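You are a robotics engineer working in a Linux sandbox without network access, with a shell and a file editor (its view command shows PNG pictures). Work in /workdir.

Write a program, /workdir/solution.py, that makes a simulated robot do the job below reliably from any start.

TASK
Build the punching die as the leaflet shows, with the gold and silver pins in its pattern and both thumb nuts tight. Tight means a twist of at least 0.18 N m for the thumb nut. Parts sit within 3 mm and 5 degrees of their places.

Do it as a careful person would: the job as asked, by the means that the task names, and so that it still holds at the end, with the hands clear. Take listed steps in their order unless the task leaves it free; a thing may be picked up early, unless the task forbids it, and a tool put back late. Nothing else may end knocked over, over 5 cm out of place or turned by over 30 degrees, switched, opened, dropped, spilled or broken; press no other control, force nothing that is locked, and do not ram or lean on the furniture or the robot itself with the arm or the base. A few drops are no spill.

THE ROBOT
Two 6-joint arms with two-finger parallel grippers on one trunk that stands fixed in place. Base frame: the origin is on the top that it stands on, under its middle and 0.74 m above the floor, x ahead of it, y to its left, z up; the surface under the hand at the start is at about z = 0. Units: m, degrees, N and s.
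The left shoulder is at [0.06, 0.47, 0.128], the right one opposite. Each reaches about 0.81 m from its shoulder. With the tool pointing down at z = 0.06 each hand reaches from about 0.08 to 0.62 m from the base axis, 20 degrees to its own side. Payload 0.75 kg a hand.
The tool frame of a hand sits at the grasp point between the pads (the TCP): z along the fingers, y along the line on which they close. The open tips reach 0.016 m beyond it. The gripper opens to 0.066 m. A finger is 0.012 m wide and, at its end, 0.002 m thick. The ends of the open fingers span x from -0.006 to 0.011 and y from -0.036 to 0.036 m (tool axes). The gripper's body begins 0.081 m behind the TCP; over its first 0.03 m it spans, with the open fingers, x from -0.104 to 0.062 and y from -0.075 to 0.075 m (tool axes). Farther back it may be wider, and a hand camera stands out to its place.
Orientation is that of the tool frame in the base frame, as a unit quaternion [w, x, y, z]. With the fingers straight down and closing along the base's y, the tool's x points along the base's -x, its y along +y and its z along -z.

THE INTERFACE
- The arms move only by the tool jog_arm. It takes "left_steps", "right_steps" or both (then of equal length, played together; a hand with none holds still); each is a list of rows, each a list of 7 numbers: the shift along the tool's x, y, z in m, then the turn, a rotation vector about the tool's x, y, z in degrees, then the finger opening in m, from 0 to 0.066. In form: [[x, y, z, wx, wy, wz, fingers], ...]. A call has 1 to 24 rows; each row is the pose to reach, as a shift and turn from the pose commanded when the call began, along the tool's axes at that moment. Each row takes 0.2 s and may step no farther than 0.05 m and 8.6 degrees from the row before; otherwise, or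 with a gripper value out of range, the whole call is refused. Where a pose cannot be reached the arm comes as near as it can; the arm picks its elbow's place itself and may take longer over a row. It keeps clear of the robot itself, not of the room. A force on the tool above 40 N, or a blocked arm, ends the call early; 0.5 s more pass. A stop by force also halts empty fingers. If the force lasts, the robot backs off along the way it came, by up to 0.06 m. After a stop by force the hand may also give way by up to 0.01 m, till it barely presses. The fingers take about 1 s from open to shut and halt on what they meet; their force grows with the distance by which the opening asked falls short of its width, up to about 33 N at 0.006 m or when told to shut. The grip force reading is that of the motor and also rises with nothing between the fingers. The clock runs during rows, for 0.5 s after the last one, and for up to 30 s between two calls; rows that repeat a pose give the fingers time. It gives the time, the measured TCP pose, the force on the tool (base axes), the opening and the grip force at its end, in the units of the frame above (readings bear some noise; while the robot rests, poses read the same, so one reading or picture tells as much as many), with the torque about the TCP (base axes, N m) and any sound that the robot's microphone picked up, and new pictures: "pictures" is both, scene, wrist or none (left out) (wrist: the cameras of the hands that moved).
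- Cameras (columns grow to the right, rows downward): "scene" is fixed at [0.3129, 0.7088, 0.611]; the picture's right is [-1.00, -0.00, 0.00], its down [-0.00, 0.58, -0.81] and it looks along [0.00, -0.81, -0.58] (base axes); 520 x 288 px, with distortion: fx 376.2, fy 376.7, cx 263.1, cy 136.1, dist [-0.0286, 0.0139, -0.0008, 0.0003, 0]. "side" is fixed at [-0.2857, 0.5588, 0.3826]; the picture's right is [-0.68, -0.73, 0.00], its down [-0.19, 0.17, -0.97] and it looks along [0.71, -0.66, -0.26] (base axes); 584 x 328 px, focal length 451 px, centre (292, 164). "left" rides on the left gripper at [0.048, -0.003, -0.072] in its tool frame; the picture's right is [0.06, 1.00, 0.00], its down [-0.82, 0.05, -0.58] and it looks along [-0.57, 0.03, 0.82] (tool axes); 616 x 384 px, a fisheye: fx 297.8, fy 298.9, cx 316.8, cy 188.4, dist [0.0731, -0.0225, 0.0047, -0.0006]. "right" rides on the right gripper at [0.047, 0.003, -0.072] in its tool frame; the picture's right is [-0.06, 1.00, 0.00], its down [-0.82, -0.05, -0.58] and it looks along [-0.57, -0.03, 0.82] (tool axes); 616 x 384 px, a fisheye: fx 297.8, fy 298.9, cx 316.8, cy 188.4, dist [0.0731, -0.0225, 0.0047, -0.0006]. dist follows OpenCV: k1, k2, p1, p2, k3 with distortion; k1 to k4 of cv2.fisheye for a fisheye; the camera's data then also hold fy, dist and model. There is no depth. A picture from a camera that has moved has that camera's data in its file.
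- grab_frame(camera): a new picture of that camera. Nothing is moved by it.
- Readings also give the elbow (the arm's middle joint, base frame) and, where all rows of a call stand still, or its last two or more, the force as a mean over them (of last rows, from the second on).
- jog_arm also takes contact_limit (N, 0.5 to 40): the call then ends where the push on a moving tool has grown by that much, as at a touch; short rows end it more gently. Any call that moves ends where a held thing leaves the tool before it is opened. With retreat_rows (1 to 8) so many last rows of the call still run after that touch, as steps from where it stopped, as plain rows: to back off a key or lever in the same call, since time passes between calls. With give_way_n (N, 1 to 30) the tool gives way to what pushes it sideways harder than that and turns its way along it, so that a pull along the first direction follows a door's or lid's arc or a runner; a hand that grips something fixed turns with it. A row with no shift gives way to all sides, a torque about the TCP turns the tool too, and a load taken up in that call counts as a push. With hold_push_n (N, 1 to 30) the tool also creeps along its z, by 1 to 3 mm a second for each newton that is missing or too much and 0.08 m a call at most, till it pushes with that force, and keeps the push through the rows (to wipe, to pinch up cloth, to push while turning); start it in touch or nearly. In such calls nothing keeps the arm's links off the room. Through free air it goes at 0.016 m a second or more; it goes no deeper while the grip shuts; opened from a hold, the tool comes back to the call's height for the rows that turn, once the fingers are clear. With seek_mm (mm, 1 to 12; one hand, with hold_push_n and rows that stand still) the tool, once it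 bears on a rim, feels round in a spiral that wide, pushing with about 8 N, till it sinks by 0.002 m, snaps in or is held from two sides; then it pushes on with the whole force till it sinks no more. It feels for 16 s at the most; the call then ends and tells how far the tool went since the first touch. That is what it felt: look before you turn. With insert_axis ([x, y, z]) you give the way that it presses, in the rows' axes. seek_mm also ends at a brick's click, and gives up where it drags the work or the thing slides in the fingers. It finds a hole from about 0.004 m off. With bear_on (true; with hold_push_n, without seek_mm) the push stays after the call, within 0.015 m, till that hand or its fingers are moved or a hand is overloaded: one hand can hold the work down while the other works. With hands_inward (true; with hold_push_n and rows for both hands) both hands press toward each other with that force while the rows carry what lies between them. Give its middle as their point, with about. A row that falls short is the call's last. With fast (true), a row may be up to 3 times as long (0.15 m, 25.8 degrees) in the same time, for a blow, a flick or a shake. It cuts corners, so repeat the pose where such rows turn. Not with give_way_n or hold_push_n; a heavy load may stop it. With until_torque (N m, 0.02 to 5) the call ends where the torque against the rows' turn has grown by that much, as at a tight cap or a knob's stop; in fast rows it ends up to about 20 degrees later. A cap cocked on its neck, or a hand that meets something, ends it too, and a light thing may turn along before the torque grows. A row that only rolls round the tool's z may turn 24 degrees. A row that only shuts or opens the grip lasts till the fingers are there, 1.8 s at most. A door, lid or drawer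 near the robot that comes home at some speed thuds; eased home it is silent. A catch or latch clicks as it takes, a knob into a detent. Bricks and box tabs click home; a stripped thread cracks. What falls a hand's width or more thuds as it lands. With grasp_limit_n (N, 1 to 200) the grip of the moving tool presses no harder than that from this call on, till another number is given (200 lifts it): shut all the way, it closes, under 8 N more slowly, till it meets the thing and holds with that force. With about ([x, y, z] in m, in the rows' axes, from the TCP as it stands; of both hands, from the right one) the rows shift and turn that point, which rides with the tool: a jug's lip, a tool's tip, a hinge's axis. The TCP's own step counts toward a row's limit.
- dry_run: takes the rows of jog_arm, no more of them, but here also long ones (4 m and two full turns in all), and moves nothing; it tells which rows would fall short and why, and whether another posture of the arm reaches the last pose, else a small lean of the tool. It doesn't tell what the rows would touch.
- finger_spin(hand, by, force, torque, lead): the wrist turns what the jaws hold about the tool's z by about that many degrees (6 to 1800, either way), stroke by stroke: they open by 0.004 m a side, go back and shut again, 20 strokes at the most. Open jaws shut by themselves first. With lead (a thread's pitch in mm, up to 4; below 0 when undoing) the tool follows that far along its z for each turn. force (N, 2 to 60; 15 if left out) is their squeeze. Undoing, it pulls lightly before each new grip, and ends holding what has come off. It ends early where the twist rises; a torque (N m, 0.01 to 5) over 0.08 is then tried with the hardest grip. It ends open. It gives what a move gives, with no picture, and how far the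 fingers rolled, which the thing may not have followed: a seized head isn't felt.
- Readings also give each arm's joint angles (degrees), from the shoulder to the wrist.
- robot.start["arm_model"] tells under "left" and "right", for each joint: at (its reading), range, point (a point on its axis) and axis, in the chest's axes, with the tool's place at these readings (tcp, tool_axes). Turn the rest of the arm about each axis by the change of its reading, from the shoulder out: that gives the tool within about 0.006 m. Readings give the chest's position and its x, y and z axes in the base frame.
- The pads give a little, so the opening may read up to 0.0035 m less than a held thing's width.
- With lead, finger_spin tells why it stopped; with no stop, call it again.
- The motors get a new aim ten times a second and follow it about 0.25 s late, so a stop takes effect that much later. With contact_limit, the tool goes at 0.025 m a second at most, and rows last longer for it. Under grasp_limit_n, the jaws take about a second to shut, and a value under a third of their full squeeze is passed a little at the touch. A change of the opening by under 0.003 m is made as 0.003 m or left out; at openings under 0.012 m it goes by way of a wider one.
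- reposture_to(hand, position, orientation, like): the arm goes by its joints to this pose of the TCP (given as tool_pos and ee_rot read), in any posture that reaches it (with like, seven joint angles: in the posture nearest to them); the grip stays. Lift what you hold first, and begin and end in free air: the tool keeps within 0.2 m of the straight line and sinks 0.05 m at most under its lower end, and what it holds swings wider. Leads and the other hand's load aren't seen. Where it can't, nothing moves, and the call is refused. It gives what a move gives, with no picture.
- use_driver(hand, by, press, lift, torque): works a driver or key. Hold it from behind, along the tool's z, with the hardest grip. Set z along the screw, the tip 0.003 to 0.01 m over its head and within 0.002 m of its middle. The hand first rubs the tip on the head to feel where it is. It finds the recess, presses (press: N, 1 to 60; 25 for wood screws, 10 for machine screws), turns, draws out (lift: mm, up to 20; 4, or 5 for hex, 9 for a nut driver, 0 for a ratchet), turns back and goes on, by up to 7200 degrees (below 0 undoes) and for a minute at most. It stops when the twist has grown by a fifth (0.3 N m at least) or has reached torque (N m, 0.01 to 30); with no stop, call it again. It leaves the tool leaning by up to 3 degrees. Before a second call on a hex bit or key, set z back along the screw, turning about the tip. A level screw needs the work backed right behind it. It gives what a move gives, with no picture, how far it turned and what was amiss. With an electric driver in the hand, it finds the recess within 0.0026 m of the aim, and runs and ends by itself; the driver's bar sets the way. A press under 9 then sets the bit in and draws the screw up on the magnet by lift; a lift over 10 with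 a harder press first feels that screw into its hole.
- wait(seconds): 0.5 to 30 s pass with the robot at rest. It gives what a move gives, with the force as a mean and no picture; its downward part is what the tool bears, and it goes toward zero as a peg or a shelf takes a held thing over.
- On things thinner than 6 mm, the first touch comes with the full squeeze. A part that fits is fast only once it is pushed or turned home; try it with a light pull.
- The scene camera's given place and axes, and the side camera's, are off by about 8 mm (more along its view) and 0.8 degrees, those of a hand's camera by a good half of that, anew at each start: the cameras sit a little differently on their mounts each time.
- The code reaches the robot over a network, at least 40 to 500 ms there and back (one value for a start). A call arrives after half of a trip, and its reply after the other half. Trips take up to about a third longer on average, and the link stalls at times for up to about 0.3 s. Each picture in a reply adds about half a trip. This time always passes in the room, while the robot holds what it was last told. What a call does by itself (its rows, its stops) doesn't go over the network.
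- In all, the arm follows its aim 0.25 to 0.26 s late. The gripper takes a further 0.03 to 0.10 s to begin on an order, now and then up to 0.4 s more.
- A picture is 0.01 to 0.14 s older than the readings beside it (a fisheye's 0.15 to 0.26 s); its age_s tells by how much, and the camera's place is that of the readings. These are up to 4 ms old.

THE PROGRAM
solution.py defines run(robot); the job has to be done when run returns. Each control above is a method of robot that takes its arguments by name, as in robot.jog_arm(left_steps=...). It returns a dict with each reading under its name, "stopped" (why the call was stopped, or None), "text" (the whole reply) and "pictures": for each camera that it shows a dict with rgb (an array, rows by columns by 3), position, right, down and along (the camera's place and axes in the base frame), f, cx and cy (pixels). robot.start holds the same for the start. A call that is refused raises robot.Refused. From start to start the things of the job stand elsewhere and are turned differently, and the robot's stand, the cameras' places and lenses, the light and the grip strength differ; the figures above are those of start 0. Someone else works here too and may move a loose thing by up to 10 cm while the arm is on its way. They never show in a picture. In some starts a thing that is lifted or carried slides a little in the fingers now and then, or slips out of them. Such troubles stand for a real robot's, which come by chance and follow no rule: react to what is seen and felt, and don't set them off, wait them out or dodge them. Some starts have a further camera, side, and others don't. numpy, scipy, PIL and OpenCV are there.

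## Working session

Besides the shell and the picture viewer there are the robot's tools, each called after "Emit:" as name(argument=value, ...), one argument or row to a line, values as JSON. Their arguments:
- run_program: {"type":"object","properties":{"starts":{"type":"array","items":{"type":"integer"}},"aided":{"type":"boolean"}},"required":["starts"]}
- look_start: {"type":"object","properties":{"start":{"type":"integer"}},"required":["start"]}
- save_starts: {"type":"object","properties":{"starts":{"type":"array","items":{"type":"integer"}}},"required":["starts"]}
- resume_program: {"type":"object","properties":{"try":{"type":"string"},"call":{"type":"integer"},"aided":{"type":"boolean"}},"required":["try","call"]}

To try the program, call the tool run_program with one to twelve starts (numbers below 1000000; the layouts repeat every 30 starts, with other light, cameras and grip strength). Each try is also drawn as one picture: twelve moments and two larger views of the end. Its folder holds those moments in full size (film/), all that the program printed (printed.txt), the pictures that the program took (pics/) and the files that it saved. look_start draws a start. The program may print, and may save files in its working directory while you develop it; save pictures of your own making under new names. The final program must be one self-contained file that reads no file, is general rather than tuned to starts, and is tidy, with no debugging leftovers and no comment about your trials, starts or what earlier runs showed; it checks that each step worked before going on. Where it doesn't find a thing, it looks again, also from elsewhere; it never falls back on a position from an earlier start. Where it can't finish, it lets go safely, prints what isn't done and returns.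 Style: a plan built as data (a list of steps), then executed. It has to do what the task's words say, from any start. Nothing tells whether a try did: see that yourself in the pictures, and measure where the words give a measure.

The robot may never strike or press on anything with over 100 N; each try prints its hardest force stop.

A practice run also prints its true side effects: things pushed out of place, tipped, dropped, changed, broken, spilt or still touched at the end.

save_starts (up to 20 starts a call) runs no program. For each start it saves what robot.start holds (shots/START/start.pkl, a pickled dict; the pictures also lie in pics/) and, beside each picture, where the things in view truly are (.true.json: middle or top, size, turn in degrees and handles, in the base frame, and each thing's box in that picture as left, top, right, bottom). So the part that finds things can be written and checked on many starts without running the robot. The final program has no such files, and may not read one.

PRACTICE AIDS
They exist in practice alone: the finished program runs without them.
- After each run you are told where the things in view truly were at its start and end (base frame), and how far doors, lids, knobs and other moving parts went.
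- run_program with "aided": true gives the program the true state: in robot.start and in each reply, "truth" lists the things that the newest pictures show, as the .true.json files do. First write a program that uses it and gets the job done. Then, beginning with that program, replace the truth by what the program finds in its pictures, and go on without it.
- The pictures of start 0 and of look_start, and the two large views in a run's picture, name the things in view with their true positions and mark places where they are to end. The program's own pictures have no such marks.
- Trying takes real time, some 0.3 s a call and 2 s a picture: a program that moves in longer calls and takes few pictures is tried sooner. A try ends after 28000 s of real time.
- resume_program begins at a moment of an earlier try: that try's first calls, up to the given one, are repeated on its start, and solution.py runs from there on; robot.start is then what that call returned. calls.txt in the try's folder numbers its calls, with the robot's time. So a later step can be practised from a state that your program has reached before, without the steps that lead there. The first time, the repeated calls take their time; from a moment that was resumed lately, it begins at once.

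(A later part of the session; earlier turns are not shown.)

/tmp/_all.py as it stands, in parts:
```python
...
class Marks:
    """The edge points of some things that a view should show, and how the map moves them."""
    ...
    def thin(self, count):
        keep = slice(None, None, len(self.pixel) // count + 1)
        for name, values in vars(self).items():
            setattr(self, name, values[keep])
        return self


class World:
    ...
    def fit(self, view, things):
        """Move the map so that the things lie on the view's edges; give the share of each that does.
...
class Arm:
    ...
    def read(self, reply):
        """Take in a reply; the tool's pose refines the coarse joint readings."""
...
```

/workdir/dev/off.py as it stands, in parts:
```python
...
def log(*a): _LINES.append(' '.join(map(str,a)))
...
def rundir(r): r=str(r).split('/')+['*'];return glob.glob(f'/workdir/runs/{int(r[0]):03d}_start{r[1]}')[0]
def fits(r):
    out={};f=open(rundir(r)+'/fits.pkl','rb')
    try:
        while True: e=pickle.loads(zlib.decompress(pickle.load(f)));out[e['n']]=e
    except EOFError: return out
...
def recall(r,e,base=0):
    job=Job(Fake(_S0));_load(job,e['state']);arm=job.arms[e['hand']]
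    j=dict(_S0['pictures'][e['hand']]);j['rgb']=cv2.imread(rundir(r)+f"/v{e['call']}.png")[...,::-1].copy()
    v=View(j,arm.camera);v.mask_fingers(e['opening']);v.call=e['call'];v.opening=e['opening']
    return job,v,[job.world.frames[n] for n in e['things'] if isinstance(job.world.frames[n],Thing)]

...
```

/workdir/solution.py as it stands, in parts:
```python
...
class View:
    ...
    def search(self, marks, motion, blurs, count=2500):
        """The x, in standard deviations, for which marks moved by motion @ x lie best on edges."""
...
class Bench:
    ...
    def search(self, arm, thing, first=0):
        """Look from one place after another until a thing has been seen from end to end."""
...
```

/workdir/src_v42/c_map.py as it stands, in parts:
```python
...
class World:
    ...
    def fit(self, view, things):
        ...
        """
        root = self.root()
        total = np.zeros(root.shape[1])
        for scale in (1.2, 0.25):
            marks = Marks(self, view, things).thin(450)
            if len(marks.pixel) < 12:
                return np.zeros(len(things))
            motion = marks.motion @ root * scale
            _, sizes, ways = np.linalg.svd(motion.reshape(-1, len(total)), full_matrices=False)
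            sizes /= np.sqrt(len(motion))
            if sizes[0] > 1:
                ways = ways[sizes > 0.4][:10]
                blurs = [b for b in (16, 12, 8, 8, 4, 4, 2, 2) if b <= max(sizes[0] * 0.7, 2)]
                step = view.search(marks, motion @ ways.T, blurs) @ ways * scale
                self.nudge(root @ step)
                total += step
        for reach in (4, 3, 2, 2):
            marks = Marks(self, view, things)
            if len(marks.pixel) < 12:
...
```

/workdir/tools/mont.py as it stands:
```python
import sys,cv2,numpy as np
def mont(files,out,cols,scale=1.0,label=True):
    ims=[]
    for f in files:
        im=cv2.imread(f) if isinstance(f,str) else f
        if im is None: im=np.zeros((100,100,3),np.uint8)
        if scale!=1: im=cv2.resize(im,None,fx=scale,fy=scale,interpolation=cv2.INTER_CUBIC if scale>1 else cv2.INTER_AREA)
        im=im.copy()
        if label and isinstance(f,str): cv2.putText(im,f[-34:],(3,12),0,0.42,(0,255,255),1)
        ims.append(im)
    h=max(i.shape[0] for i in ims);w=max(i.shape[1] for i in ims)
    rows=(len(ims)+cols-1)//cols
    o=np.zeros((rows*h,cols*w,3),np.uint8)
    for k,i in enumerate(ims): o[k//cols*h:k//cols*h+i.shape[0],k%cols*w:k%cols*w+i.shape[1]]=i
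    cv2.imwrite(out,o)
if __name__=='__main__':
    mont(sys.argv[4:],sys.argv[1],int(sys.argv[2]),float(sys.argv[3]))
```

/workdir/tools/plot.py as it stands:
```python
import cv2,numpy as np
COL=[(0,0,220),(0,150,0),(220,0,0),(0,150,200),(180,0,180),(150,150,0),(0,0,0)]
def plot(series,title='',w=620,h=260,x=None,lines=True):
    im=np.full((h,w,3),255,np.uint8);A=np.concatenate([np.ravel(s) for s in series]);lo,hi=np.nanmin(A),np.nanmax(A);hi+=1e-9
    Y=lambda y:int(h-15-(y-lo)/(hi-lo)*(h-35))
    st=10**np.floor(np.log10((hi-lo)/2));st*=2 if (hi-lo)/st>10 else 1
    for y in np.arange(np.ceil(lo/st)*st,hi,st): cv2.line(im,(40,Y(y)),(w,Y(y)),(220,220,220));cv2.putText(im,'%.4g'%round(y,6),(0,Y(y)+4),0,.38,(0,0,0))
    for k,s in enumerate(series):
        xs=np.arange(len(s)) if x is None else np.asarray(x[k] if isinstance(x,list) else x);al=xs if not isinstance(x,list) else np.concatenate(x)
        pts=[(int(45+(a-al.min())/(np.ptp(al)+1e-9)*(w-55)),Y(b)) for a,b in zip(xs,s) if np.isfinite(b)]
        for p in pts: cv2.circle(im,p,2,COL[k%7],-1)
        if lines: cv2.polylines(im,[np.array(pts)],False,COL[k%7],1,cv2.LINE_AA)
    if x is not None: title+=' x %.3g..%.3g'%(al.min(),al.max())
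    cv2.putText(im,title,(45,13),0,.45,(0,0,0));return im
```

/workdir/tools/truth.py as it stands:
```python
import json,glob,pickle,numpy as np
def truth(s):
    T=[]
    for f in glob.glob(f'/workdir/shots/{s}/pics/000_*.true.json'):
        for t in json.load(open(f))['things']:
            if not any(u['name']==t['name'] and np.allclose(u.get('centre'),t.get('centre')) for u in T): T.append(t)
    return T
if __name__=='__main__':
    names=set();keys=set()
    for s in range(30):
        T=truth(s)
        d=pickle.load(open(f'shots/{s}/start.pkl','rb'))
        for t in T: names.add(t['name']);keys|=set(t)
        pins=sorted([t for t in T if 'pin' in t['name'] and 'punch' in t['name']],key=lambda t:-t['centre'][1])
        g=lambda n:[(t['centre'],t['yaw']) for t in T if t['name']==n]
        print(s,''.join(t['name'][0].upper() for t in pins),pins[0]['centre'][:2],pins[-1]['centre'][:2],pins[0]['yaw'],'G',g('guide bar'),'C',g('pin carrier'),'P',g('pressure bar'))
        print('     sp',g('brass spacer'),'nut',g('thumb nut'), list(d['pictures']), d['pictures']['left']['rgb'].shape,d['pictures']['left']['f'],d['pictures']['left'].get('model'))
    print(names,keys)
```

```bash
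cd /workdir && sed -n 1,300p src/f_job.py
```

```text
# ---------------------------------------------------------------- seeing

SEEN = 0.45                    # share of a thing's outline that has to lie on edges
OVER_ALL = POST_TOP + 22       # what travels keeps above this height
PADS = shift(3, 0, 12)         # where the pads bear, in the tool frame

# Standard deviations of twists.
ON_TABLE = np.array([1, 1, 0.02, 0.005, 0.005, 1])
FALLEN = np.array([0, 0, 7, 2, 3, 0])
SEATED = np.array([0.3, 0.3, 0.1, 0.4, 0.4, 0])
SLID = np.array([3, 0.2, 4, 1, 4, 0.5])

# Places of the hand (x, y, z, yaw) from which the left or the right camera overlooks the table.
LOOKOUTS = {'left': ((265, 150, 290, 0), (215, 230, 260, 0), (350, 170, 260, 0), (170, 130, 270, 0)),
            'right': ((265, -150, 290, 0), (330, -365, 290, 90), (380, -170, 250, 0), (170, -130, 270, 0))}


class Bench:
    """The arms, the things on the table, and the ways to look at them."""

    def __init__(self, robot):
        self.world = world = World()
        self.arms = {name: Arm(robot, world, name) for name in ('left', 'right')}
        self.one = {kind: Thing(world, kind) for kind in (DIE, TRAY, RACK, *BARS)}
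        self.die, self.tray, self.rack = self.one[DIE], self.one[TRAY], self.one[RACK]
        riders = [Thing(world, kind, self.tray, offset) for kind, offset in ON_TRAY]
        riders += [Thing(world, GOLD_PIN, self.rack, shift(x, 0, RACK_FLOOR - 2)) for x in RACK_HOLES]
        for thing in riders:
            world.loosen(thing, SEATED + (0, 0, 2 * (thing.kind in PINS), 0, 0, 0))
        self.missed = None

    def other(self, arm):
        return self.arms['right' if arm.name == 'left' else 'left']

    def riders(self, base):
        return [thing for thing in self.world.things if thing.rides_on(base) and thing is not base]

    def room(self, points, but):
        """Distance from points to the nearest thing, other than those left out."""
        return min(thing.kind.shape.distance(carry(inverse(thing.pose()), points))
                   for thing in self.world.things if thing.known and thing not in but)

    def match(self, view, things, need=SEEN):
        """Fit things to a view; the map keeps the result only if the first of them is there."""
        saved = self.world.save()
        snap(self, view, things)  #D
        shares = self.world.fit(view, things)
        overlay(self, view, things, shares, saved)  #D
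        if shares[0] < need:
            self.world.restore(saved)
            return {}
        return dict(zip(things, shares))

    def wake(self, hand):
        """Find out how the camera sits on the hand, from the fingers in its pictures at several openings.

        One picture can mislead, so each in turn leads the fit, and the result that suits all of them is kept.
        """
        arm, looks, results = self.arms[hand], [], []
        arm.get_in_step()
        self.make_way(arm)
        for place, arm.grip in zip(LOOKOUTS[hand], (OPEN, 44, 22)):
            arm.travel(flat(*place) @ DOWN, OVER_ALL + 60)
            looks.append((arm.view(), Kind('fingers', finger_shape(arm.opening), (0, 0, 0), '')))
        fingers = Thing(self.world, None, arm.hand)
        self.world.loosen(arm.camera, (3, 3, 5, 0.4, 0.4, 0.4))
        before = self.world.save()
        for first in range(len(looks)):
            shares = []
            for view, fingers.kind in looks[first:] + looks[:first]:
                snap(self, view, [])  #D
                shares.append(self.world.fit(view, [fingers])[0])
            log('wake', np.array(shares), untwist(inverse(twist(CAMERA_MOUNTS[hand])) @ arm.camera.offset))  #D
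            results.append((np.mean(shares), self.world.save()))
            self.world.restore(before)
        self.world.things.remove(fingers)
        share, result = max(results, key=lambda pair: pair[0])
        if share < 0.7:
            raise Trouble(f'the {hand} camera does not show its fingers')
        self.world.restore(result)

    def make_way(self, arm):
        for other in self.arms.values():
            if other is not arm and other.hand.pose()[1, 3] * other.side < 350:
                other.travel(flat(240, 400 * other.side, 200, 0) @ DOWN, 200)

    def guesses(self, view, thing):
        """Where a thing may be. Something round has to stand free, on the table or on a flat thing."""
        kind = thing.kind
        if not kind.round:
            return patches(view, kind, RAIL_TOP * (kind in BARS) / (1 + thing.fallen))
        found = [pair for z in (0, TRAY.height, DIE.height) for pair in circles(view, kind, z, thing.pose()[:2, 3])]
        axis = np.linspace((0, 0, 1), (0, 0, kind.height), 12)
        return [T for _, T in sorted(found, key=lambda pair: -pair[0]) if self.room(carry(T, axis), [thing]) > 0
                and (T[2, 3] == 0 or self.room(carry(T, [(0, 0, -1)]), [thing]) < 0)][:4]

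    def spot(self, view, thing):
        """Look for a thing anywhere in a view. One view says little about tilts, so doubt is kept."""
        before, was_known, best, last = self.world.save(), thing.known, (0.6, None), thing.pose()
        group, heading = [thing, *self.riders(thing)], yaw_of(last) if thing.known else 90
        doubt = ON_TABLE * (60, 60, 1, 1, 1, 20) + FALLEN * (thing.fallen and not thing.kind.round)
        for guess in self.guesses(view, thing):
            ways = sorted((guess, guess @ turn(z=180)), key=lambda T: -np.cos((yaw_of(T) - heading) * DEG))
            for T in ways[:1 + (thing is self.tray and not was_known)]:
                self.world.put(thing, None, T, doubt)
                self.world.anchor(view, thing, 4)
                rough = self.world.doubt.copy()
                snap(self, view, group)  #D
                shares = self.world.fit(view, group)
                overlay(self, view, group, shares, before)  #D
                share = (shares[0] + np.median(shares)) / 2
                share -= thing.kind.round * np.linalg.norm((thing.pose() - last)[:2, 3]) / FAR_OFF
                middle = carry(thing.pose(), [(0, 0, thing.kind.height / 2)])
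                if share > best[0] and not (thing.fallen and self.room(middle, group) < 0):
                    self.world.doubt = rough
                    self.world.anchor(view, thing, 1.5)
                    best = share, self.world.save()
                self.world.restore(before)
            if best[0] > 0.8:
                break
        thing.known = was_known
        if best[1]:
            self.world.restore(best[1])
            for member in group:
                member.known = True
        return best[1] is not None

    def overlook(self, arm, thing):
        """A pose of the hand from which its camera has the whole length of a thing in view."""
        x, y = thing.pose()[:2, 3]
        bearing = np.arctan2(y - arm.joints.shoulder[1], x - arm.joints.shoulder[0]) / DEG
        yaw = bearing + (yaw_of(thing.pose()) - bearing) % 180 - 90
        return arm.raised(flat(x, y, 260, yaw) @ shift(-70 if thing.kind.round else -35) @ DOWN, 0)

    def search(self, arm, thing, first=0):
        """Look from one place after another until a thing has been seen from end to end."""
        places = [flat(*place) @ DOWN for place in np.roll(LOOKOUTS[arm.name], -first, 0)]
        self.make_way(arm)
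        arm.grip = OPEN
        for place in [None] * (thing.known or thing.fallen) + places:
            for closer in (False, True):
                arm.travel(self.overlook(arm, thing) if closer or place is None else place, OVER_ALL + 60)
                view = arm.view()
                if not self.spot(view, thing):
                    break
                ends = carry(thing.pose(), [(x * thing.kind.length / 2, 0, thing.kind.height) for x in (-1, 1)])
                if closer or view.shows(view.pixels(ends)).all():
                    return True
        return False

    def find(self, hand, kind, first=0):
        if not self.search(self.arms[hand], self.one[kind], first):
            raise Trouble(f'the {kind.name} is nowhere to be seen')

    def find_again(self, thing):
        """Search for a thing that has been moved or has fallen, with the free hands, the nearer one first."""
        arms = sorted(self.arms.values(), key=lambda arm: -arm.side * thing.pose()[1, 3])
        if not any(self.search(arm, thing) for arm in arms if not self.riders(arm.hand)):
            raise Trouble(f'the {thing.kind.name} is nowhere to be seen')
        log('found again', thing.kind, untwist(thing.pose()))  #D

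    def learn_arm(self, hand):
        """See the die from several sides: how it seems to move tells the errors of the joint readings."""
        arm = self.arms[hand]
        self.find(hand, DIE)
        for x, y, z, yaw in ((40, 35, 210, 0), (170, 0, 170, -70), (110, 30, 135, 10)):
            arm.travel(self.die.pose() @ flat(x * arm.side, y, z, yaw * arm.side - 90) @ DOWN, OVER_ALL)
            self.observe(arm, self.die, (0.1, 4))
            log('learn', arm.joints.offset, untwist(self.die.pose())[[0, 1, 5]])  #D

    def sort_pins(self):
        """Tell the gold pins in the rack from the silver ones: they are longer, so their heads stand higher."""
        pins = self.riders(self.rack)
        for along, ahead in ((-70, -40), (70, -40), (-30, 10), (30, 10), (-120, -60), (120, -60)):
            arm = self.arms['left' if along > 0 else 'right']
            x, y, _ = carry(self.rack.pose(), (along, 0, 0))
            self.make_way(arm)
            arm.travel(arm.raised(shift(x + ahead, y, 190) @ DOWN, 0), OVER_ALL)
            self.observe(arm, self.rack, (2, 8))
            pins.sort(key=lambda pin: pin.offset[2, 3])
            log('heights', np.array([pin.offset[2, 3] for pin in self.riders(self.rack)]))  #D
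            if along > 0 and pins[4].offset[2, 3] - pins[3].offset[2, 3] > 1.8:
                for number, pin in enumerate(pins):
                    pin.kind = SILVER_PIN if number < 4 else GOLD_PIN
                    self.world.put(pin, self.rack, self.rack.pose() @ shift(pin.offset[0, 3], 0, RACK_FLOOR), SEATED)
                return
        raise Trouble('the gold pins cannot be told from the silver ones')

    def observe(self, arm, thing, doubts=(2, 6), others=()):
        """Measure a thing on the table, all that rides on it, and any others, from where the hand is."""
        view = arm.view()
        for doubt in doubts:
            self.world.loosen(thing, ON_TABLE * (doubt, doubt, 1, 1, 1, doubt / 3))
            view.shares = self.match(view, [thing, *self.riders(thing), *others])
            if view.shares:
                return view
        self.missed = thing
        raise Trouble(f'the {thing.kind.name} is not where it was')

    def look_at(self, arm, part, doubts):
        """Measure a part that lies somewhere, along with what it lies on."""
        if self.observe(arm, part.base or part, doubts).shares[part] < 0.35:
            if part.base is self.tray:
                self.missed = part
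            raise Trouble(f'the {part.kind.name} is not where it was')

    def measure_held(self, arm, part, view, looseness):
        """Find out how a part lies between the pads; if it is not where it was, it may have slid."""
        before = carry(part.offset, part.kind.feet)  #D
        for sigmas, need in ((looseness, 0.7 if part.kind in BARS else SEEN), (SLID, SEEN)):
            self.world.loosen(part, sigmas, arm.hand.pose() @ PADS)
            if self.match(view, [part], need):
                log('  held', untwist(inverse(PADS) @ part.offset @ DOWN)[:3], carry(part.offset, part.kind.feet) - before, 'w', arm.opening)  #D
                return
        raise Trouble(f'the {part.kind.name} has slipped')


# ---------------------------------------------------------------- handling

# Where one try after another aims, along the tool's x and y, in units of the part's play.
FEELERS = np.array(((0, 0), (0, 0), (-1, 0), (1, 0), (0, -1), (0, 1), (-2, 0), (2, 0)))
TIGHT, TIGHT_ENOUGH, SNUG = 0.3, 0.25, 0.16    # N m as read, of which the wrist's friction is about 0.04
NUT_BEARS = 84.5                               # below this height a nut may meet the pressure bar


class Hands(Bench):
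    """Taking, carrying and fitting parts."""

    def choose(self, arm, options, opening, but, rise):
        """Of (cost, hand pose) pairs, the pose with the easiest reach and room for the gripper, or None."""
        least, best, points = np.inf, None, gripper_points(opening)
        for cost, T in options:
            angles = arm.angles_for(shift(z=rise) @ T)
            if angles is not None and arm.angles_for(T) is not None:
                cost += max(50 - angles[2], 0) + abs(angles[5]) / 30
                if cost < least and (room := self.room(carry(T, points), but)) > 0.5:
                    least, best = min((least, best), (cost + 3 * max(8 - room, 0), T), key=lambda pair: pair[0])
        if best is not None: log('choose', least, self.room(carry(best, points), but), arm.angles_for(best))  #D
        return best

    def grip_for(self, arm, part, may_lean=False):
        """The hand's pose for the best grip on a part, or None. A nut is taken on the axis of the last joint."""
        kind, options = part.kind, []
        for lean in (0, 10, 20) if kind in PINS else (0, 10, 18, 26) if may_lean and kind.round else (0,):
            tips = max(kind.tips, 0.6 + 5 * np.sin(lean * DEG) - part.pose()[2, 3] * (kind in BARS))
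            grip = shift(z=tips + 4) @ turn(y=-lean) @ DOWN @ inverse(PADS) @ shift(3 * (kind is NUT))
            options += [(lean / 2 + abs(along) / 4, part.pose() @ flat(along, 0, 0, yaw) @ grip)
                        for along in ((0,) if kind.round else (0, -20, 20, -40, 40, -60, 60)) for yaw in kind.headings]
        return self.choose(arm, options, kind.width + 12, (part, part.base), 40)

    def close_in(self, arm, part):
        """Bring the open fingers round a part."""
        kind, hold = part.kind, self.grip_for(arm, part)
        if hold is None and (hold := self.grip_for(arm, part, True)) is None:
            self.missed = None if part.base else part
            raise Trouble(f'the {arm.name} hand cannot get at the {kind.name}')
        log('pick', kind.name)  #D
        grip, height = inverse(part.pose()) @ hold, kind.height - kind.tips + 4
        above = shift(z=height + 20) @ hold
        self.make_way(arm)
        arm.grip = OPEN if self.room(carry(above, gripper_points(OPEN)), [part]) > 6 else kind.width + 12
        arm.travel(above, OVER_ALL + 16)
        self.look_at(arm, part, (2, 6))
        arm.grip = kind.width + 12
        arm.slide(arm.hover(part.pose() @ grip, height))
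        self.look_at(arm, part, (0.2, 2))
        arm.aim(part.pose() @ grip, carry(PADS, kind.feet / 5), 0.8, height, 6)
        arm.dip((arm.hand.pose() - part.pose() @ grip)[2, 3], push=2)
        self.look_at(arm, part, (0.2, 2))
        log('closed in', untwist(inverse(grip) @ inverse(part.pose()) @ arm.hand.pose()))  #D

    def shut_on(self, arm, part):
        arm.set_grip(0)
        log('grip', arm.opening)  #D
        if not part.kind.fits(arm.opening):
            raise Trouble(f'the fingers missed the {part.kind.name}')

    def pick(self, arm, part):
        """Take a part, which the fingers draw to their middle, and lift it."""
        self.close_in(arm, part)
        self.shut_on(arm, part)
        hand = arm.hand.pose()
        lies = inverse(hand) @ part.pose()
        pinched = (inverse(lies) @ PADS)[:3, 3] * (not part.kind.round, 0, 1)
        centred = hand @ shift(y=-carry(lies, pinched)[1]) @ lies
        part.fallen, part.home = False, (part.base, part.pose())
        doubts = (0.7, 0.4, 0.5, 1, 1, 1) if part.kind.round else (2.5, 0.4, 1.2, 1, 1, 1)
        self.world.put(part, arm.hand, centred, doubts, hand @ PADS)
        arm.slide(shift(z=40) @ hand, free=False)
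        if part.kind not in PINS:
            self.measure_held(arm, part, arm.view(), (0.3, 0.1, 0.3, 0.2, 0.5, 0.2))

    def travel_with(self, arm, part, goal):
        """Carry a part over everything to where the hand is at the goal."""
        arm.travel(goal, OVER_ALL + (goal - goal @ part.offset)[2, 3] - min(part.kind.tips, 0))

    def let_go(self, arm, width):
        arm.set_grip(width + 10)
        arm.slide(shift(z=max(30, OVER_ALL - arm.hand.pose()[2, 3])) @ arm.hand.pose(), free=False)
```

```bash
cd /workdir && sed -n 301,620p src/f_job.py
```

```text
    def set_down(self, arm, part):
        """Put a part on a free spot of the table that both hands can reach."""
        kind, line = part.kind, np.linspace(*part.kind.feet[[0, -1]], 9) + (0, 0, 5)
        spots = [flat(x, y, 0, 90) for x in range(210, 400, 10) for y in range(-90, 100, 15)]
        spots = [T for T in spots
                 if all(a.angles_for(shift(*T[:2, 3], 90) @ DOWN) is not None for a in self.arms.values())]
        spot = max(spots, key=lambda T: min(self.room(carry(T, line), [part]), 45) - abs(T[1, 3]) / 20 - T[0, 3] / 50)
        options = [(0, spot @ turn(z=yaw) @ inverse(part.offset)) for yaw in kind.headings]
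        hold = self.choose(arm, options, kind.width + 10, [part], 50)
        if hold is None:
            raise Trouble(f'there is no room to put the {kind.name} down')
        self.make_way(arm)
        self.travel_with(arm, part, arm.hover(hold, 8 - min(kind.tips, 0)))
        self.measure_held(arm, part, arm.view(), (1, 0.2, 1, 0.5, 1.5, 0))
        arm.dip(part.pose()[2, 3] + 1.5, push=1)
        log('down', untwist(part.pose()))  #D
        self.world.put(part, None, flat(*part.pose()[:2, 3], 0, yaw_of(part.pose())), ON_TABLE)
        self.let_go(arm, kind.width)

    def fetch(self, arm, part):
        """Get a part into the hand. One that lies awkwardly is first moved to a free spot, by either hand."""
        other = self.other(arm)
        if not part.known:
            self.find_again(part)
        if part.base not in (arm.hand, other.hand):
            takers = ((arm, False), (other, False), (arm, True), (other, True))
            self.pick(next((a for a, lean in takers if self.grip_for(a, part, lean) is not None), arm), part)
        holder = arm if part.base is arm.hand else other
        if holder is other or (part.kind in RINGS and lean_of(DOWN @ part.offset) > 6):
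            self.set_down(holder, part)
            self.pick(arm, part)

    def foot_height(self, part, onto):
        return carry(inverse(onto.pose()) @ part.pose(), part.kind.feet)[:, 2].max()

    def watch(self, arm, bar):
        """Measure a bar over the die with both cameras: its own hand's one sees it only from end on."""
        other = self.other(arm)
        other.travel(other.raised(self.die.pose() @ flat(215 * other.side, 0, 135, -90) @ DOWN, 0), OVER_ALL)
        self.measure_held(arm, bar, arm.view(), (0.3, 0.1, 0.3, 0.2, 1.5, 0.2))
        self.world.loosen(bar, (1.5, 0, 0, 0, 0, 0))
        before = carry(inverse(self.die.pose()) @ bar.pose(), bar.kind.feet)  #D
        self.observe(other, self.die, (0.3, 3), [bar])
        log('watched', before, carry(inverse(self.die.pose()) @ bar.pose(), bar.kind.feet) - before, untwist(inverse(PADS) @ bar.offset @ DOWN)[:3], 'die', untwist(self.die.pose()))  #D

    def thread(self, arm, part, onto, x, mouth, seat):
        """Start a held part on its post or in its hole. Gives the hand's pose for each height of the part."""
        kind = part.kind
        options = [(0, onto.pose() @ flat(x, 0, seat, yaw) @ inverse(part.offset)) for yaw in kind.headings]
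        hold = self.choose(arm, options, kind.width + 10, (part, onto), mouth - seat + 25)
        if hold is None:
            raise Trouble(f'the {arm.name} hand cannot get at the place of the {kind.name}')
        heading = yaw_of(inverse(onto.pose()) @ hold @ part.offset)
        log('thread', kind.name)  #D

        def goal(z, y=0):
            return onto.pose() @ flat(x, y, z, heading) @ inverse(part.offset)

        self.make_way(arm)
        for attempt, nudge in enumerate(FEELERS * kind.play):
            if attempt:
                arm.slide(shift(z=14 if kind.round else 6) @ arm.hand.pose(), 6, free=False)
            if kind.round or not attempt:
                self.travel_with(arm, part, arm.raised(goal(mouth + 20, 65), 0))
                self.measure_held(arm, part, self.observe(arm, self.die), (0.6, 0.2, 0.6, 0.5, 1.5, 0.3))
                arm.travel(arm.hover(goal(mouth), 4), goal(mouth + 16)[2, 3])
            if kind.round:
                self.observe(arm, self.die, (0.1, 2))
            else:
                self.watch(arm, part)
            arm.aim(goal(mouth) @ shift(*nudge), carry(part.offset, kind.feet), 0.3 if kind in PINS else 0.45, 3.5, 16)
            left = arm.dip(self.foot_height(part, onto) - mouth + 7, slack=3, push=1)
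            if attempt and left > 4 and arm.shake_down(3) > 1.5:
                arm.shake_down(4)
            if kind is NUT:
                arm.roll_to(SWING)
            self.measure_held(arm, part, arm.view(), (0.3, 0.1, 0.3, 0.2, 0.2 if kind in PINS else 1.5, 0.2))
            log('dipped', attempt, carry(inverse(onto.pose() @ flat(x, 0, mouth, heading)) @ part.pose(), kind.feet) - kind.feet)  #D
            if self.foot_height(part, onto) < mouth - (0.8 if kind is NUT else 3):
                return goal
            if kind is NUT:
                arm.roll_to(-SWING)
        raise Trouble(f'the {kind.name} does not go in')

    def work_down(self, arm, bar, goal, level):
        """Shake a bar down past a level; where an end catches, ease it back and try a little aside."""
        for nudge in FEELERS:
            arm.slide(arm.hover(goal(level), 4.5), 6, free=False)
            arm.aim(goal(level) @ shift(*nudge), carry(bar.offset, bar.kind.feet), 0.5, 3.5, 2)
            arm.shake_down(self.foot_height(bar, self.die) - level + 5)
            self.measure_held(arm, bar, arm.view(), (0.3, 0.1, 0.3, 0.2, 2, 0.2))
            log('worked', level, nudge, carry(inverse(self.die.pose()) @ bar.pose(), bar.kind.feet)[:, 1:])  #D
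            if self.foot_height(bar, self.die) < level - 1.5:
                return
        raise Trouble(f'the {bar.kind.name} jams on the posts')

    def lower(self, arm, part, goal, seat):
        """Bring a part that has been started down to its seat; a nut stays where its thread has caught."""
        if part.kind in BARS:
            for level in sorted({POST_STEP, seat + 6}, reverse=True):
                self.work_down(arm, part, goal, level)
        elif part.kind is not NUT:
            arm.slide(arm.hover(goal(seat), 3), 6, free=False)
            left = arm.dip((arm.hand.pose() - goal(seat))[2, 3] + 0.5, push=3)
            log('seated', left)  #D
            if left > 6:
                arm.shake_down(left)

    def sits(self, arm, part, place, at_hand):
        """Whether a part shows at its place on the die, from where the hand is or else from other sides."""
        for yaw in [None] * at_hand + [-90, -90 - 60 * arm.side]:
            if yaw is not None:
                look = self.die.pose() @ flat(place[0, 3], 0, OVER_ALL + 15, yaw) @ shift(-15) @ DOWN
                self.make_way(arm)
                arm.grip = OPEN
                arm.travel(arm.raised(look, 0), OVER_ALL)
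            self.world.put(part, self.die, self.die.pose() @ place, (0.3, 0.3, 2, 0.1, 0.1, 0.05))
            share = self.observe(arm, self.die).shares[part]
            log('mounted', share, untwist(inverse(place) @ part.offset))  #D
            if share > SEEN and (part.offset - place)[2, 3] < (3.5 if part.kind in PINS else 2):
                self.world.put(part, self.die, self.die.pose() @ place, (0.3, 0.3, 0.1, 0.05, 0.05, 0.1))
                return True
        self.lose(part)
        return False

    def lose(self, part):
        """A part that fell right over its peg or hole is looked for there first; any other has to be searched for."""
        base, home = part.home
        if base and np.linalg.norm((part.pose() - home)[:2, 3]) < 12:
            self.world.put(part, base, home, SEATED + ON_TABLE * 3)
        else:
            self.world.put(part, None, flat(*part.pose()[:2, 3], 0, yaw_of(part.pose())), ON_TABLE)
            part.known, part.fallen = False, True

    def stroke(self, arm, nut, wanted):
        """Roll a gripped nut on, in shorter steps as it comes to bear, till it takes a torque or the fingers slip."""
        peak, end, opening = 0, SWING, arm.opening
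        twists = []  #D
        while arm.told[5] < end - 1 and peak < wanted:
            step = 3 if nut.torques else 6 if peak > SNUG else 20 if nut.offset[2, 3] < NUT_BEARS else 100
            step = min(step, end - arm.told[5])
            felt = arm.roll_to(arm.told[5] + step)
            twists.append(felt)  #D
            if abs(arm.opening - opening) > 1.5 or felt < peak - 0.1 and peak > SNUG:
                break
            peak = max(peak, felt)
            nut.nudge(np.array([0, 0, -step / 360 * PITCH, 0, 0, 0]))
            if peak > 0.2 or nut.torques:
                end = min(end, arm.told[5] + 70)
        log('stroke', np.array(twists), 'w', opening, arm.opening)  #D
        if peak > SNUG and nut.offset[2, 3] < NUT_BEARS:
            nut.torques += (peak,)
        return peak


class Job(Hands):
    """The steps of the plan, and what is done after a mishap."""

    part = None

    def mount(self, kind, hand, onto, x, mouth, seat):
        """Fetch a part, start it at the height of the mouth, lower it to its seat and see that it sits."""
        arm, onto = self.arms[hand], self.one[onto]
        place = shift(x, 0, seat + (0 if onto is self.die else onto.offset[2, 3]))
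        self.part = part = self.part or min(
            (thing for thing in self.world.things if thing.kind is kind and not thing.rides_on(self.die)),
            key=lambda thing: np.linalg.norm(thing.pose()[:3, 3] - arm.joints.shoulder))
        over_place = np.linalg.norm((self.die.pose() @ place - part.pose())[:2, 3]) < 8
        if over_place and not part.rides_on(arm.hand) and self.sits(arm, part, place, False):
            return
        self.fetch(arm, part)
        if onto is not self.die:
            self.world.loosen(onto, (0.2, 0.2, 0, 0, 0, 0.08))
        self.lower(arm, part, self.thread(arm, part, onto, x, mouth, seat), seat)
        self.world.put(part, self.die, self.die.pose() @ place, SEATED)
        self.let_go(arm, kind.width)
        if not self.sits(arm, part, place, True):
            raise Trouble(f'the {kind.name} does not sit in its place')

    def screw(self, hand, wanted, down_to=0):
        """Turn the nut on that hand's post, stroke by stroke, until it takes a torque or is down to a height.

        A nut that runs freely is held on the axis of the last joint, one that bears in the middle of the pads,
        and each time at another angle, as the pads slip on the corners of its knurl.
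        """
        arm = self.arms[hand]
        nut, = (part for part in self.riders(self.die) if part.kind is NUT and part.offset[0, 3] * arm.side > 0)
        self.world.loosen(nut, (0.5, 0.5, 1, 0, 0, 0))
        self.close_in(arm, nut)
        for _ in range(16):
            arm.set_grip(NUT.width + 12)
            arm.roll_to(11 * len(nut.torques) - SWING)
            idle = arm.robot.last[hand + '_moment'][2]  #D
            self.world.loosen(nut, (0.3, 0.3, 0.3, 0, 0, 0))
            self.look_at(arm, nut, (0.3, 2))
            log('nut at', hand, nut.offset[2, 3], 'idle', idle, 'die', untwist(self.die.pose())[[0, 1, 5]])  #D
            if nut.offset[2, 3] < down_to:
                return self.let_go(arm, NUT.width)
            hold = nut.pose() @ shift(z=NUT.tips + FINGER_TIP[2]) @ DOWN
            hold = hold @ turn(z=yaw_of(inverse(hold) @ arm.hand.pose())) @ shift(-PADS[0, 3] * bool(nut.torques))
            arm.aim(hold, [(0, 0, PADS[2, 3])], 0.5, 0, 4)
            if (high := (arm.hand.pose() - hold)[2, 3]) > 1:
                arm.dip(high + 0.5, push=1)
            log('  on nut', untwist(inverse(hold) @ arm.hand.pose()))  #D
            self.shut_on(arm, nut)
            peak = self.stroke(arm, nut, wanted)
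            if nut.torques and (peak >= wanted or sum(torque >= TIGHT_ENOUGH for torque in nut.torques) > 2):
                return self.let_go(arm, NUT.width)
        raise Trouble(f'the {hand} thumb nut does not get tight')

    def stand_clear(self):
        self.make_way(None)

    def take_stock(self):
        """Find out what the hands still hold, and lift them clear."""
        for arm in self.arms.values():
            arm.set_grip(arm.grip)
            for part in self.riders(arm.hand):
                if not part.kind.fits(arm.opening):
                    self.lose(part)
            if arm.grip == 0 and not self.riders(arm.hand):
                arm.set_grip(arm.opening + 10)
            arm.travel(arm.raised(arm.hand.pose(), OVER_ALL + 50), 0)

    def carry_out(self, step, mishaps):
        """Do one step of the plan, trying it again after a mishap. Gives what went wrong in the end, if anything."""
        self.part, mishap = None, None
        for _ in range(6):
            try:
                if mishap:
                    self.take_stock()
                    missed, self.missed = self.missed, None
                    if missed:
                        self.find_again(missed)
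                getattr(self, step[0])(*step[1:])
                return None
            except mishaps as error:
                mishap = error
                log('TROUBLE', error); print('trouble', step[:3], self.arms['left'].robot.count, str(error)[:90])  #D
        return mishap

    def give_up(self, mishaps):
        """Put down what the hands hold and take them out of the way."""
        try:
            self.take_stock()
            for arm in self.arms.values():
                for part in self.riders(arm.hand):
                    self.set_down(arm, part)
            self.stand_clear()
        except mishaps as error:
            print(f'The hands could not be cleared: {error}.')


# ---------------------------------------------------------------- the plan

def on_posts(kind, seat):
    return [('mount', kind, hand, DIE, x, POST_TOP, seat) for hand, x in POSTS.items()]


def over_posts(kind, seat):
    return 'mount', kind, 'right', DIE, 0, POST_TOP, seat


def in_holes(kind, holes):
    return [('mount', kind, 'left' if hole <= 4 else 'right', PIN_CARRIER, PIN_HOLES[hole - 1], 8, 18 - kind.height)
            for hole in holes]


PLAN = [
    ('wake', 'left'),
    ('wake', 'right'),
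    ('learn_arm', 'right'),
    *(('find', 'right', bar, 1) for bar in BARS),
    ('find', 'right', RACK, 2),
    ('learn_arm', 'left'),
    ('find', 'left', TRAY, 1),
    ('sort_pins',),
    *on_posts(SPACER, 18),
    over_posts(GUIDE_BAR, 23),
    *on_posts(BUFFER, 37),
    over_posts(PIN_CARRIER, 57),
    *in_holes(GOLD_PIN, (1, 3, 8, 6)),
    *in_holes(SILVER_PIN, (7, 5, 2, 4)),
    over_posts(PRESSURE_BAR, 75),
    *on_posts(NUT, 89),
    ('screw', 'right', TIGHT, NUT_BEARS),
    ('screw', 'left', TIGHT),
    ('screw', 'right', TIGHT),
    ('screw', 'left', TIGHT_ENOUGH),
    ('stand_clear',),
]


def describe(step):
    return ' '.join(getattr(word, 'name', word) for word in step[:3] if isinstance(word, (str, Kind)))


def run(robot):
    job, mishaps = Job(robot), (Trouble, robot.Refused, np.linalg.LinAlgError)
    for number, step in enumerate(PLAN):
        mishap = job.carry_out(step, mishaps)
        if mishap:
            print(f'Stopped because {mishap}. Not done: {"; ".join(map(describe, PLAN[number:-1]))}.')
            job.give_up(mishaps)
            return
    print('The punching die is built and both thumb nuts are tight.')
```

```bash
cd /workdir && cat dev/off.py && cat src/z_dev.py && cat dev/dry.py | head -60
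```

```text
import sys,os,glob;sys.path.insert(0,'/workdir/tools')
os.system('/workdir/build.py -o' if 0 else 'true')
_src=''.join(open(f).read() for f in sorted(glob.glob('/workdir/src/*.py')));open('/tmp/_all.py','w').write(_src)
exec(compile(_src,'/tmp/_all.py','exec'))
from mont import mont
from plot import plot
from truth import truth
import json
_LINES=[]
def log(*a): _LINES.append(' '.join(map(str,a)))
class Fake:
    count=0
    def __init__(s,start): s.start=start
    def jog_arm(s,**k): return s.start
def start(s): return pickle.load(open(f'/workdir/shots/{s}/start.pkl','rb'))
def draw(job,view,things,scale=2,txt='',crop=None):
    im=cv2.resize(view.image[...,::-1].astype(np.uint8),None,fx=scale,fy=scale,interpolation=cv2.INTER_CUBIC)
    m=Marks(job.world,view,things)
    if len(m.pixel):
        d,st=view.nearest_edges(m,2)
        for u,a,b in zip(m.pixel,d,st): cv2.circle(im,tuple(np.round(((u+0.5)*scale-0.5)*16).astype(int).tolist()),int(7*scale**.7),(0,255,0) if abs(a)<.9 and b>2 else (255,0,255),-1,cv2.LINE_AA,4)
    if crop: im=im[int(crop[1]*scale):int(crop[3]*scale),int(crop[0]*scale):int(crop[2]*scale)].copy()
    cv2.putText(im,txt,(3,14),0,.5,(0,255,255),1)
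    return im
def rundir(r): r=str(r).split('/')+['*'];return glob.glob(f'/workdir/runs/{int(r[0]):03d}_start{r[1]}')[0]
def fits(r):
    out={};f=open(rundir(r)+'/fits.pkl','rb')
    try:
        while True: e=pickle.loads(zlib.decompress(pickle.load(f)));out[e['n']]=e
    except EOFError: return out
_S0=start(0)
def recall(r,e,base=0):
    job=Job(Fake(_S0));_load(job,e['state']);arm=job.arms[e['hand']]
    j=dict(_S0['pictures'][e['hand']]);j['rgb']=cv2.imread(rundir(r)+f"/v{e['call']}.png")[...,::-1].copy()
    v=View(j,arm.camera);v.mask_fingers(e['opening']);v.call=e['call'];v.opening=e['opening']
    return job,v,[job.world.frames[n] for n in e['things'] if isinstance(job.world.frames[n],Thing)]

def show(r,ns,out='/workdir/v/m1.png',cols=3,scale=0.85,crop=None,refit=True):
    F=fits(r);ims=[]
    for n in ns:
        job,v,th=recall(r,F[n]);sh=job.world.fit(v,th) if refit else [0]
        ims.append(draw(job,v,th,scale,f'#{n} c{v.call} {th[0].kind.name} {sh[0]:.2f}',crop))
    mont(ims,out,cols)


# ======== development harness (not part of the final program)
import pickle, traceback, base64, zlib, time, os
np.set_printoptions(precision=2, suppress=True, linewidth=200)
Kind.__repr__ = lambda s: s.name
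_TRUE = []
MOVES = []; _LOG = []; _N = [0]; _ROBOT = [None]
def log(*a):
    a = [round(float(x), 2) if isinstance(x, (float, np.floating)) else x for x in a]
    a = [x.ravel() if isinstance(x, np.ndarray) else x for x in a]
    with open('log.txt', 'a') as f: print(f'[{_ROBOT[0].count if _ROBOT[0] else 0}]', *a, file=f)
class _Counted:
    def __init__(s, robot, count): s.r = robot; s.count = count; s.start = robot.start; s.Refused = robot.Refused; s.last = robot.start
    def __getattr__(s, name):
        f = getattr(s.r, name)
        def call(**kw):
            s.count += 1; s.last = f(**kw)
            extra = [l for l in s.last['text'].split('\n') if l and not l.startswith(('left_', 'right_', 'chest', 'time', 'left joints', 'right joints'))]
            if extra or name not in ('jog_arm', 'reposture_to'): log('TEXT', name, {k: v for k, v in kw.items() if 'steps' not in k}, extra, s.last['stopped'])
            if 'truth' in s.last and kw.get('pictures', 'none') != 'none':
                with open('truth.pkl', 'ab') as g: pickle.dump((s.count, s.last['truth']), g)
            return s.last
        return call
def _state(job):
    plain = (int, float, bool, str, np.ndarray, type(None), np.floating, np.bool_, tuple)
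    fr = job.world.frames; kinds = {id(v): k for k, v in globals().items() if isinstance(v, Kind)}
    def enc(v):
        if isinstance(v, Frame): return ('F', fr.index(v))
        if isinstance(v, Kind): return ('K', kinds.get(id(v)))
        if isinstance(v, tuple): return ('T', [enc(u) for u in v])
        if isinstance(v, plain): return ('V', v)
    def attrs(o): return {k: enc(v) for k, v in vars(o).items() if enc(v)}
    return dict(frames=[attrs(f) for f in fr], arms={k: attrs(a) for k, a in job.arms.items()}, job=attrs(job), doubt=job.world.doubt.astype(np.float64))
def _load(job, st):
    fr = job.world.frames
    while len(fr) < len(st['frames']): Frame(job.world, None, shift())
    def dec(e): return tuple(map(dec, e[1])) if e[0] == 'T' else fr[e[1]] if e[0] == 'F' else globals().get(e[1] or '') if e[0] == 'K' else e[1]
    for o, a in [*zip(fr, st['frames']), *((job.arms[k], a) for k, a in st['arms'].items()), (job, st['job'])]:
        for k, e in a.items(): setattr(o, k, dec(e))
    job.world.doubt = st['doubt']
def snap(job, view, things):
    _N[0] += 1
    if _ROBOT[0] is None: return
    st = _state(job)
    if not os.path.exists(f'v{view.call}.png'): cv2.imwrite(f'v{view.call}.png', view.image[..., ::-1].astype(np.uint8))
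    with open('fits.pkl', 'ab') as f: pickle.dump(zlib.compress(pickle.dumps(dict(n=_N[0], call=view.call, opening=view.opening, hand=[k for k, a in job.arms.items() if a.camera is view.camera][0], things=[job.world.frames.index(t) for t in things], state=st)), 1), f)
def overlay(job, view, things, shares, saved):
    ch = ''
    if hasattr(job.world, 'last'):
        ch = f'prior {np.linalg.norm(job.world.last[2]):.1f} n {len(job.world.last[1])}'
    log(f' fit#{_N[0]}', ' '.join(f'{t.kind.name[:6]}:{s:.2f}' for t, s in zip(things, shares) if s > 0 or t is things[0]), ch)
RESUME = None
LAST = None
def run(robot):
    first, count, st = RESUME if RESUME else (0, 0, None)
    robot = _ROBOT[0] = _Counted(robot, count)
    job = Job(robot); t0 = time.time()
    if st:
        _load(job, pickle.loads(zlib.decompress(base64.b64decode(st))))
    try:
        if first < 0:
            number, step = -1, ()
            return experiment(job, robot)
        for number, step in list(enumerate(PLAN))[first:LAST]:
            with open('checks.pkl', 'ab') as f: pickle.dump((number, robot.count, base64.b64encode(zlib.compress(pickle.dumps(_state(job))))), f)
            log('STEP', number, *step, 't', robot.last['time_s'], 'real', time.time() - t0, time.strftime('%X'))
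            mishaps = (Trouble, robot.Refused, np.linalg.LinAlgError)
            if mishap := job.carry_out(step, mishaps):
                print('GAVE UP at', number, describe(step), robot.count); job.give_up(mishaps); return
        for t in job.one.values(): log('MAP', t.kind, untwist(t.pose())[[0, 1, 5]])
        print('all steps done', robot.count, robot.last['time_s'])
    except Exception as e:
        log(traceback.format_exc()); print('failed at', number, *step[:3], repr(e))
    finally:
        pickle.dump(MOVES, open('moves.pkl', 'wb'))
"""kinematic dry run without vision: code paths, reach, clearance"""
exec(open('/workdir/dev/off.py').read())
LAY=pickle.load(open('/workdir/dev/layouts.pkl','rb'))
class Refused(Exception): pass
class Kin:
    Refused=Refused
    def __init__(s,n):
        s.start=start(n);s.count=0;j=Job(Fake(s.start));s.q={h:a.joints.angles.copy() for h,a in j.arms.items()};s.sh={h:a.joints.shoulder for h,a in j.arms.items()}
        s.cmd={h:chain(s.sh[h],s.q[h])[0] for h in s.q};a=j.arms['left'];s.leads=np.array([-a.sag-a.drag,-a.sag+a.drag]);s.w={h:66 for h in s.q};s.t=0;s.pics=0;s.path=[]
    def go(s,h,T):
        a=joint_angles(s.sh[h],T);s.cmd[h]=T
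        if a is None: return False
        s.q[h]=np.clip(s.q[h],a-s.leads[1],a-s.leads[0]);s.path.append((h,s.q[h],s.w[h],s.count));return True
    def reply(s,text=''):
        s.count+=1;s.t+=.8;r=dict(stopped=None,text=text,time_s=s.t,pictures=s.start['pictures'])
        for h,side in(('left',1),('right',-1)):
            T=chain(s.sh[h],s.q[h])[0];r[h+'_tool_pos']=T[:3,3]/1000;r[h+'_ee_rot']=np.roll(Rotation.from_matrix(T[:3,:3]).as_quat(),1)
            r[h+'_joint angles']=np.insert(s.q[h]*(-side,1,1,-side,1,-side),2,0);r[h+'_grip_width']=s.w[h]/1000;r[h+'_ft_force']=[0,0,0];r[h+'_moment']=[0,0,0]
        if hasattr(s,'job'):
            for h,a in s.job.arms.items():
                n=[t for t in s.job.riders(s.job.die) if t.kind is NUT and t.offset[0,3]*a.side>0]
                if n and s.w[h]<30: r[h+'_moment']=[0,0,float(np.interp(n[0].offset[2,3],(82,82.3,82.6),(.4,.19,.04)))+(.12*(n[0].offset[2,3]<82.3))]
        s.last=r
        return r
    def reposture_to(s,hand,position,orientation,**k):
        s.go(hand,pose(np.array(position)*1000,Rotation.from_quat(np.roll(orientation,-1)).as_matrix()));return s.reply()
    def finger_spin(s,hand,by,**k):
        s.w[hand]=35;r=s.reply(f'fingers rolled: {by}');n=[t for t in s.job.riders(s.job.die) if t.kind is NUT and t.offset[0,3]*s.job.arms[hand].side>0][0];r['stopped']='the twist rose' if n.offset[2,3]-by/360*1.25<83 else None;return r
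    def wait(s,**k): return s.reply()
    def jog_arm(s,left_steps=None,right_steps=None,pictures='none',**k):
        s.pics+=pictures!='none'
        for h,rows in(('left',left_steps),('right',right_steps)):
            if rows is None: continue
            assert 1<=len(rows)<=24;o=s.cmd[h];prev=np.eye(4)
            for r in rows:
                M=twist(np.r_[np.array(r[:3])*1000,r[3:6]]);d=untwist(inverse(prev)@M);prev=M;s.t+=.2
                assert np.linalg.norm(d[:3])<=50 and (np.linalg.norm(d[3:])<=8.6 or (np.abs(d[:5]).max()<1e-6 and abs(d[5])<=24)) and 0<=r[6]<=.066,(d,r)
                if not s.go(h,o@M): return s.reply('out of reach')
                if r[6]>0: s.w[h]=r[6]*1000
                else:
                    a=s.job.arms[h];p=carry(chain(s.sh[h],s.q[h])[0],[(3,0,12)])
                    t=min([t for t in s.job.world.things if t.kind.tips],key=lambda t:t.kind.shape.distance(carry(inverse(t.pose()),p)));s.w[h]=t.kind.width-1
        return s.reply()
def dry(n,verbose=False):
    r=Kin(n);job=r.job=Job(r);rng=np.random.default_rng(n);L=dict(LAY[n]);L['die']=flat(298+rng.normal()*8,-24+rng.normal()*8,0,90+rng.normal()*3);_LINES.clear()
    job.world.fit=lambda v,th:np.full(len(th),.9)
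    def spot(view,thing):
        job.world.put(thing,None,L[thing.kind.name],ON_TABLE)
        for m in [thing,*job.riders(thing)]: m.known=True
        return True
    job.spot=spot
    def sort_pins():
        for i in(0,3,6,7): job.riders(job.rack)[i].kind=SILVER_PIN
        for p in job.riders(job.rack): p.offset[2,3]=6
    job.sort_pins=sort_pins
    try:
        for k,step in enumerate(PLAN): job.part=None;getattr(job,step[0])(*step[1:])
        res='ok'
    except Trouble as e: res=f'FAIL {k} {step[:3]} {e}'
    return res,r,job
```

```bash
cd /workdir && cat > /tmp/svd.py <<'EOF'
exec(open('/workdir/dev/off.py').read())
F=fits('36/149');e=F[231]
job,v,th=recall('36/149',e)
print([t.kind.name for t in th], e['call'])
w=job.world
print('finite doubt',np.isfinite(w.doubt).all(), w.doubt.shape)
root=w.root();m=Marks(w,v,th).thin(450);motion=m.motion@root*1.2
print(motion.shape,np.isfinite(motion).all(),np.abs(motion).max())
try:
    print(w.fit(v,th))
except Exception as ex: print('ERR',ex)
EOF
python3 /tmp/svd.py; grep -n -B6 -A6 "SVD" runs/036_start149*/log.txt | cut -c1-200
```

```text
['die', 'guide bar', 'pin carrier', 'pressure bar', 'spacer', 'spacer', 'buffer', 'buffer', 'thumb nut', 'thumb nut', 'silver pin', 'gold pin', 'gold pin', 'silver pin', 'gold pin', 'gold pin', 'silver pin', 'silver pin'] 844
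finite doubt True (168, 168)
(309, 2, 156) True 0.8381918568145411
[0.92 0.81 0.94 0.92 0.   0.   0.   0.71 0.84 0.87 0.   0.   0.   0.   0.   0.   0.   0.  ]
987-[824] grip 26.2
988-[837] stroke [0.12 0.19 0.14 0.15 0.15 0.16 0.19 0.23 0.22 0.26 0.28 0.3  0.33] w 26.2 26.2
989-[839] STEP 29 screw right 0.3 t 1420.4 real 1766.87 10:40:05
990-[839] choose 1.33 9.47 [ 52.28  11.72  98.62   3.25  70.28 -39.98]
991-[839] pick thumb nut
992-[842]  fit#230 die:0.93 guide :0.91 pin ca:0.95 pressu:0.94 buffer:0.60 thumb :0.77 thumb :0.88 prior 1.7 n 619
993:[844] TROUBLE SVD did not converge
994-[848] choose 1.34 8.82 [ 52.23  11.37  99.13   3.36  69.7  -40.23]
995-[848] pick thumb nut
996-[850]  fit#232 die:0.93 guide :0.81 pin ca:0.95 pressu:0.90 buffer:0.60 thumb :0.74 thumb :0.91 prior 0.9 n 630
997-[852]  fit#233 die:0.91 guide :0.88 pin ca:0.92 pressu:0.92 buffer:0.71 thumb :0.84 thumb :0.88 prior 0.8 n 592
998-[852]   aim [-0.75 -0.18  0.   -0.03  0.05  0.16] 12.74
999-[853]   dip 12.81 told 10.81 left 0.95
```

```bash
cd /workdir && cp -r src src_v44 && python3 - <<'EOF'
p='/workdir/src/c_map.py';s=open(p).read()
old='''            _, sizes, ways = np.linalg.svd(motion.reshape(-1, len(total)), full_matrices=False)
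            sizes /= np.sqrt(len(motion))
'''
new='''            rows = motion.reshape(-1, len(total))
            values, vectors = np.linalg.eigh(rows.T @ rows / len(motion))
            sizes, ways = np.sqrt(np.abs(values[::-1])), vectors.T[::-1]
'''
assert s.count(old)==1;open(p,'w').write(s.replace(old,new))
EOF
cat > /tmp/cmp.py <<'EOF'
exec(open('/workdir/dev/off.py').read())
import re
F=fits('36/149');logtxt=open(rundir('36/149')+'/log.txt').read()
d=[]
for n in sorted(F)[::3]:
    e=F[n]
    if not e['things']: continue
    m=re.search(rf'fit#{n} [^:]+:(\d\.\d+)',logtxt)
    if not m: continue
    job,v,th=recall('36/149',e);sh=job.world.fit(v,th)[0];d.append((n,float(m.group(1)),round(float(sh),2)))
print(len(d),[x for x in d if abs(x[1]-x[2])>0.03])
EOF
python3 /tmp/cmp.py; python3 dev/dry.py 1 | tail -3; ./build.py final; wc -l solution.py; awk 'length>120{print FILENAME": "FNR": "length}' solution.py; python3 -m pyflakes solution.py 2>&1 | head; grep -n "log(\|snap\|overlay\|#D\|MOVES\|print(\|open(" solution.py
```

```text
74 []
1 ok 713 199 1304 [(6.5, 5.6, 'thread pressure bar'), (8.9, 0.0, 'thread silver pin')] (6.5, 5.6, 'thread pressure bar')
1455 solution.py
python3.13: No module named pyflakes
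534:    red, green, blue = np.moveaxis(np.log(view.sample(pixels, cv2.blur(view.image, (2, 2))) + 6), -1, 0)
535:    tone, clipped = np.dstack([red - green, blue - green]), np.log(261) - green[..., None]
1400:            print(f'The hands could not be cleared: {error}.')
1452:            print(f'Stopped because {mishap}. Not done: {"; ".join(map(describe, PLAN[number:-1]))}.')
1455:    print('The punching die is built and both thumb nuts are tight.')
```

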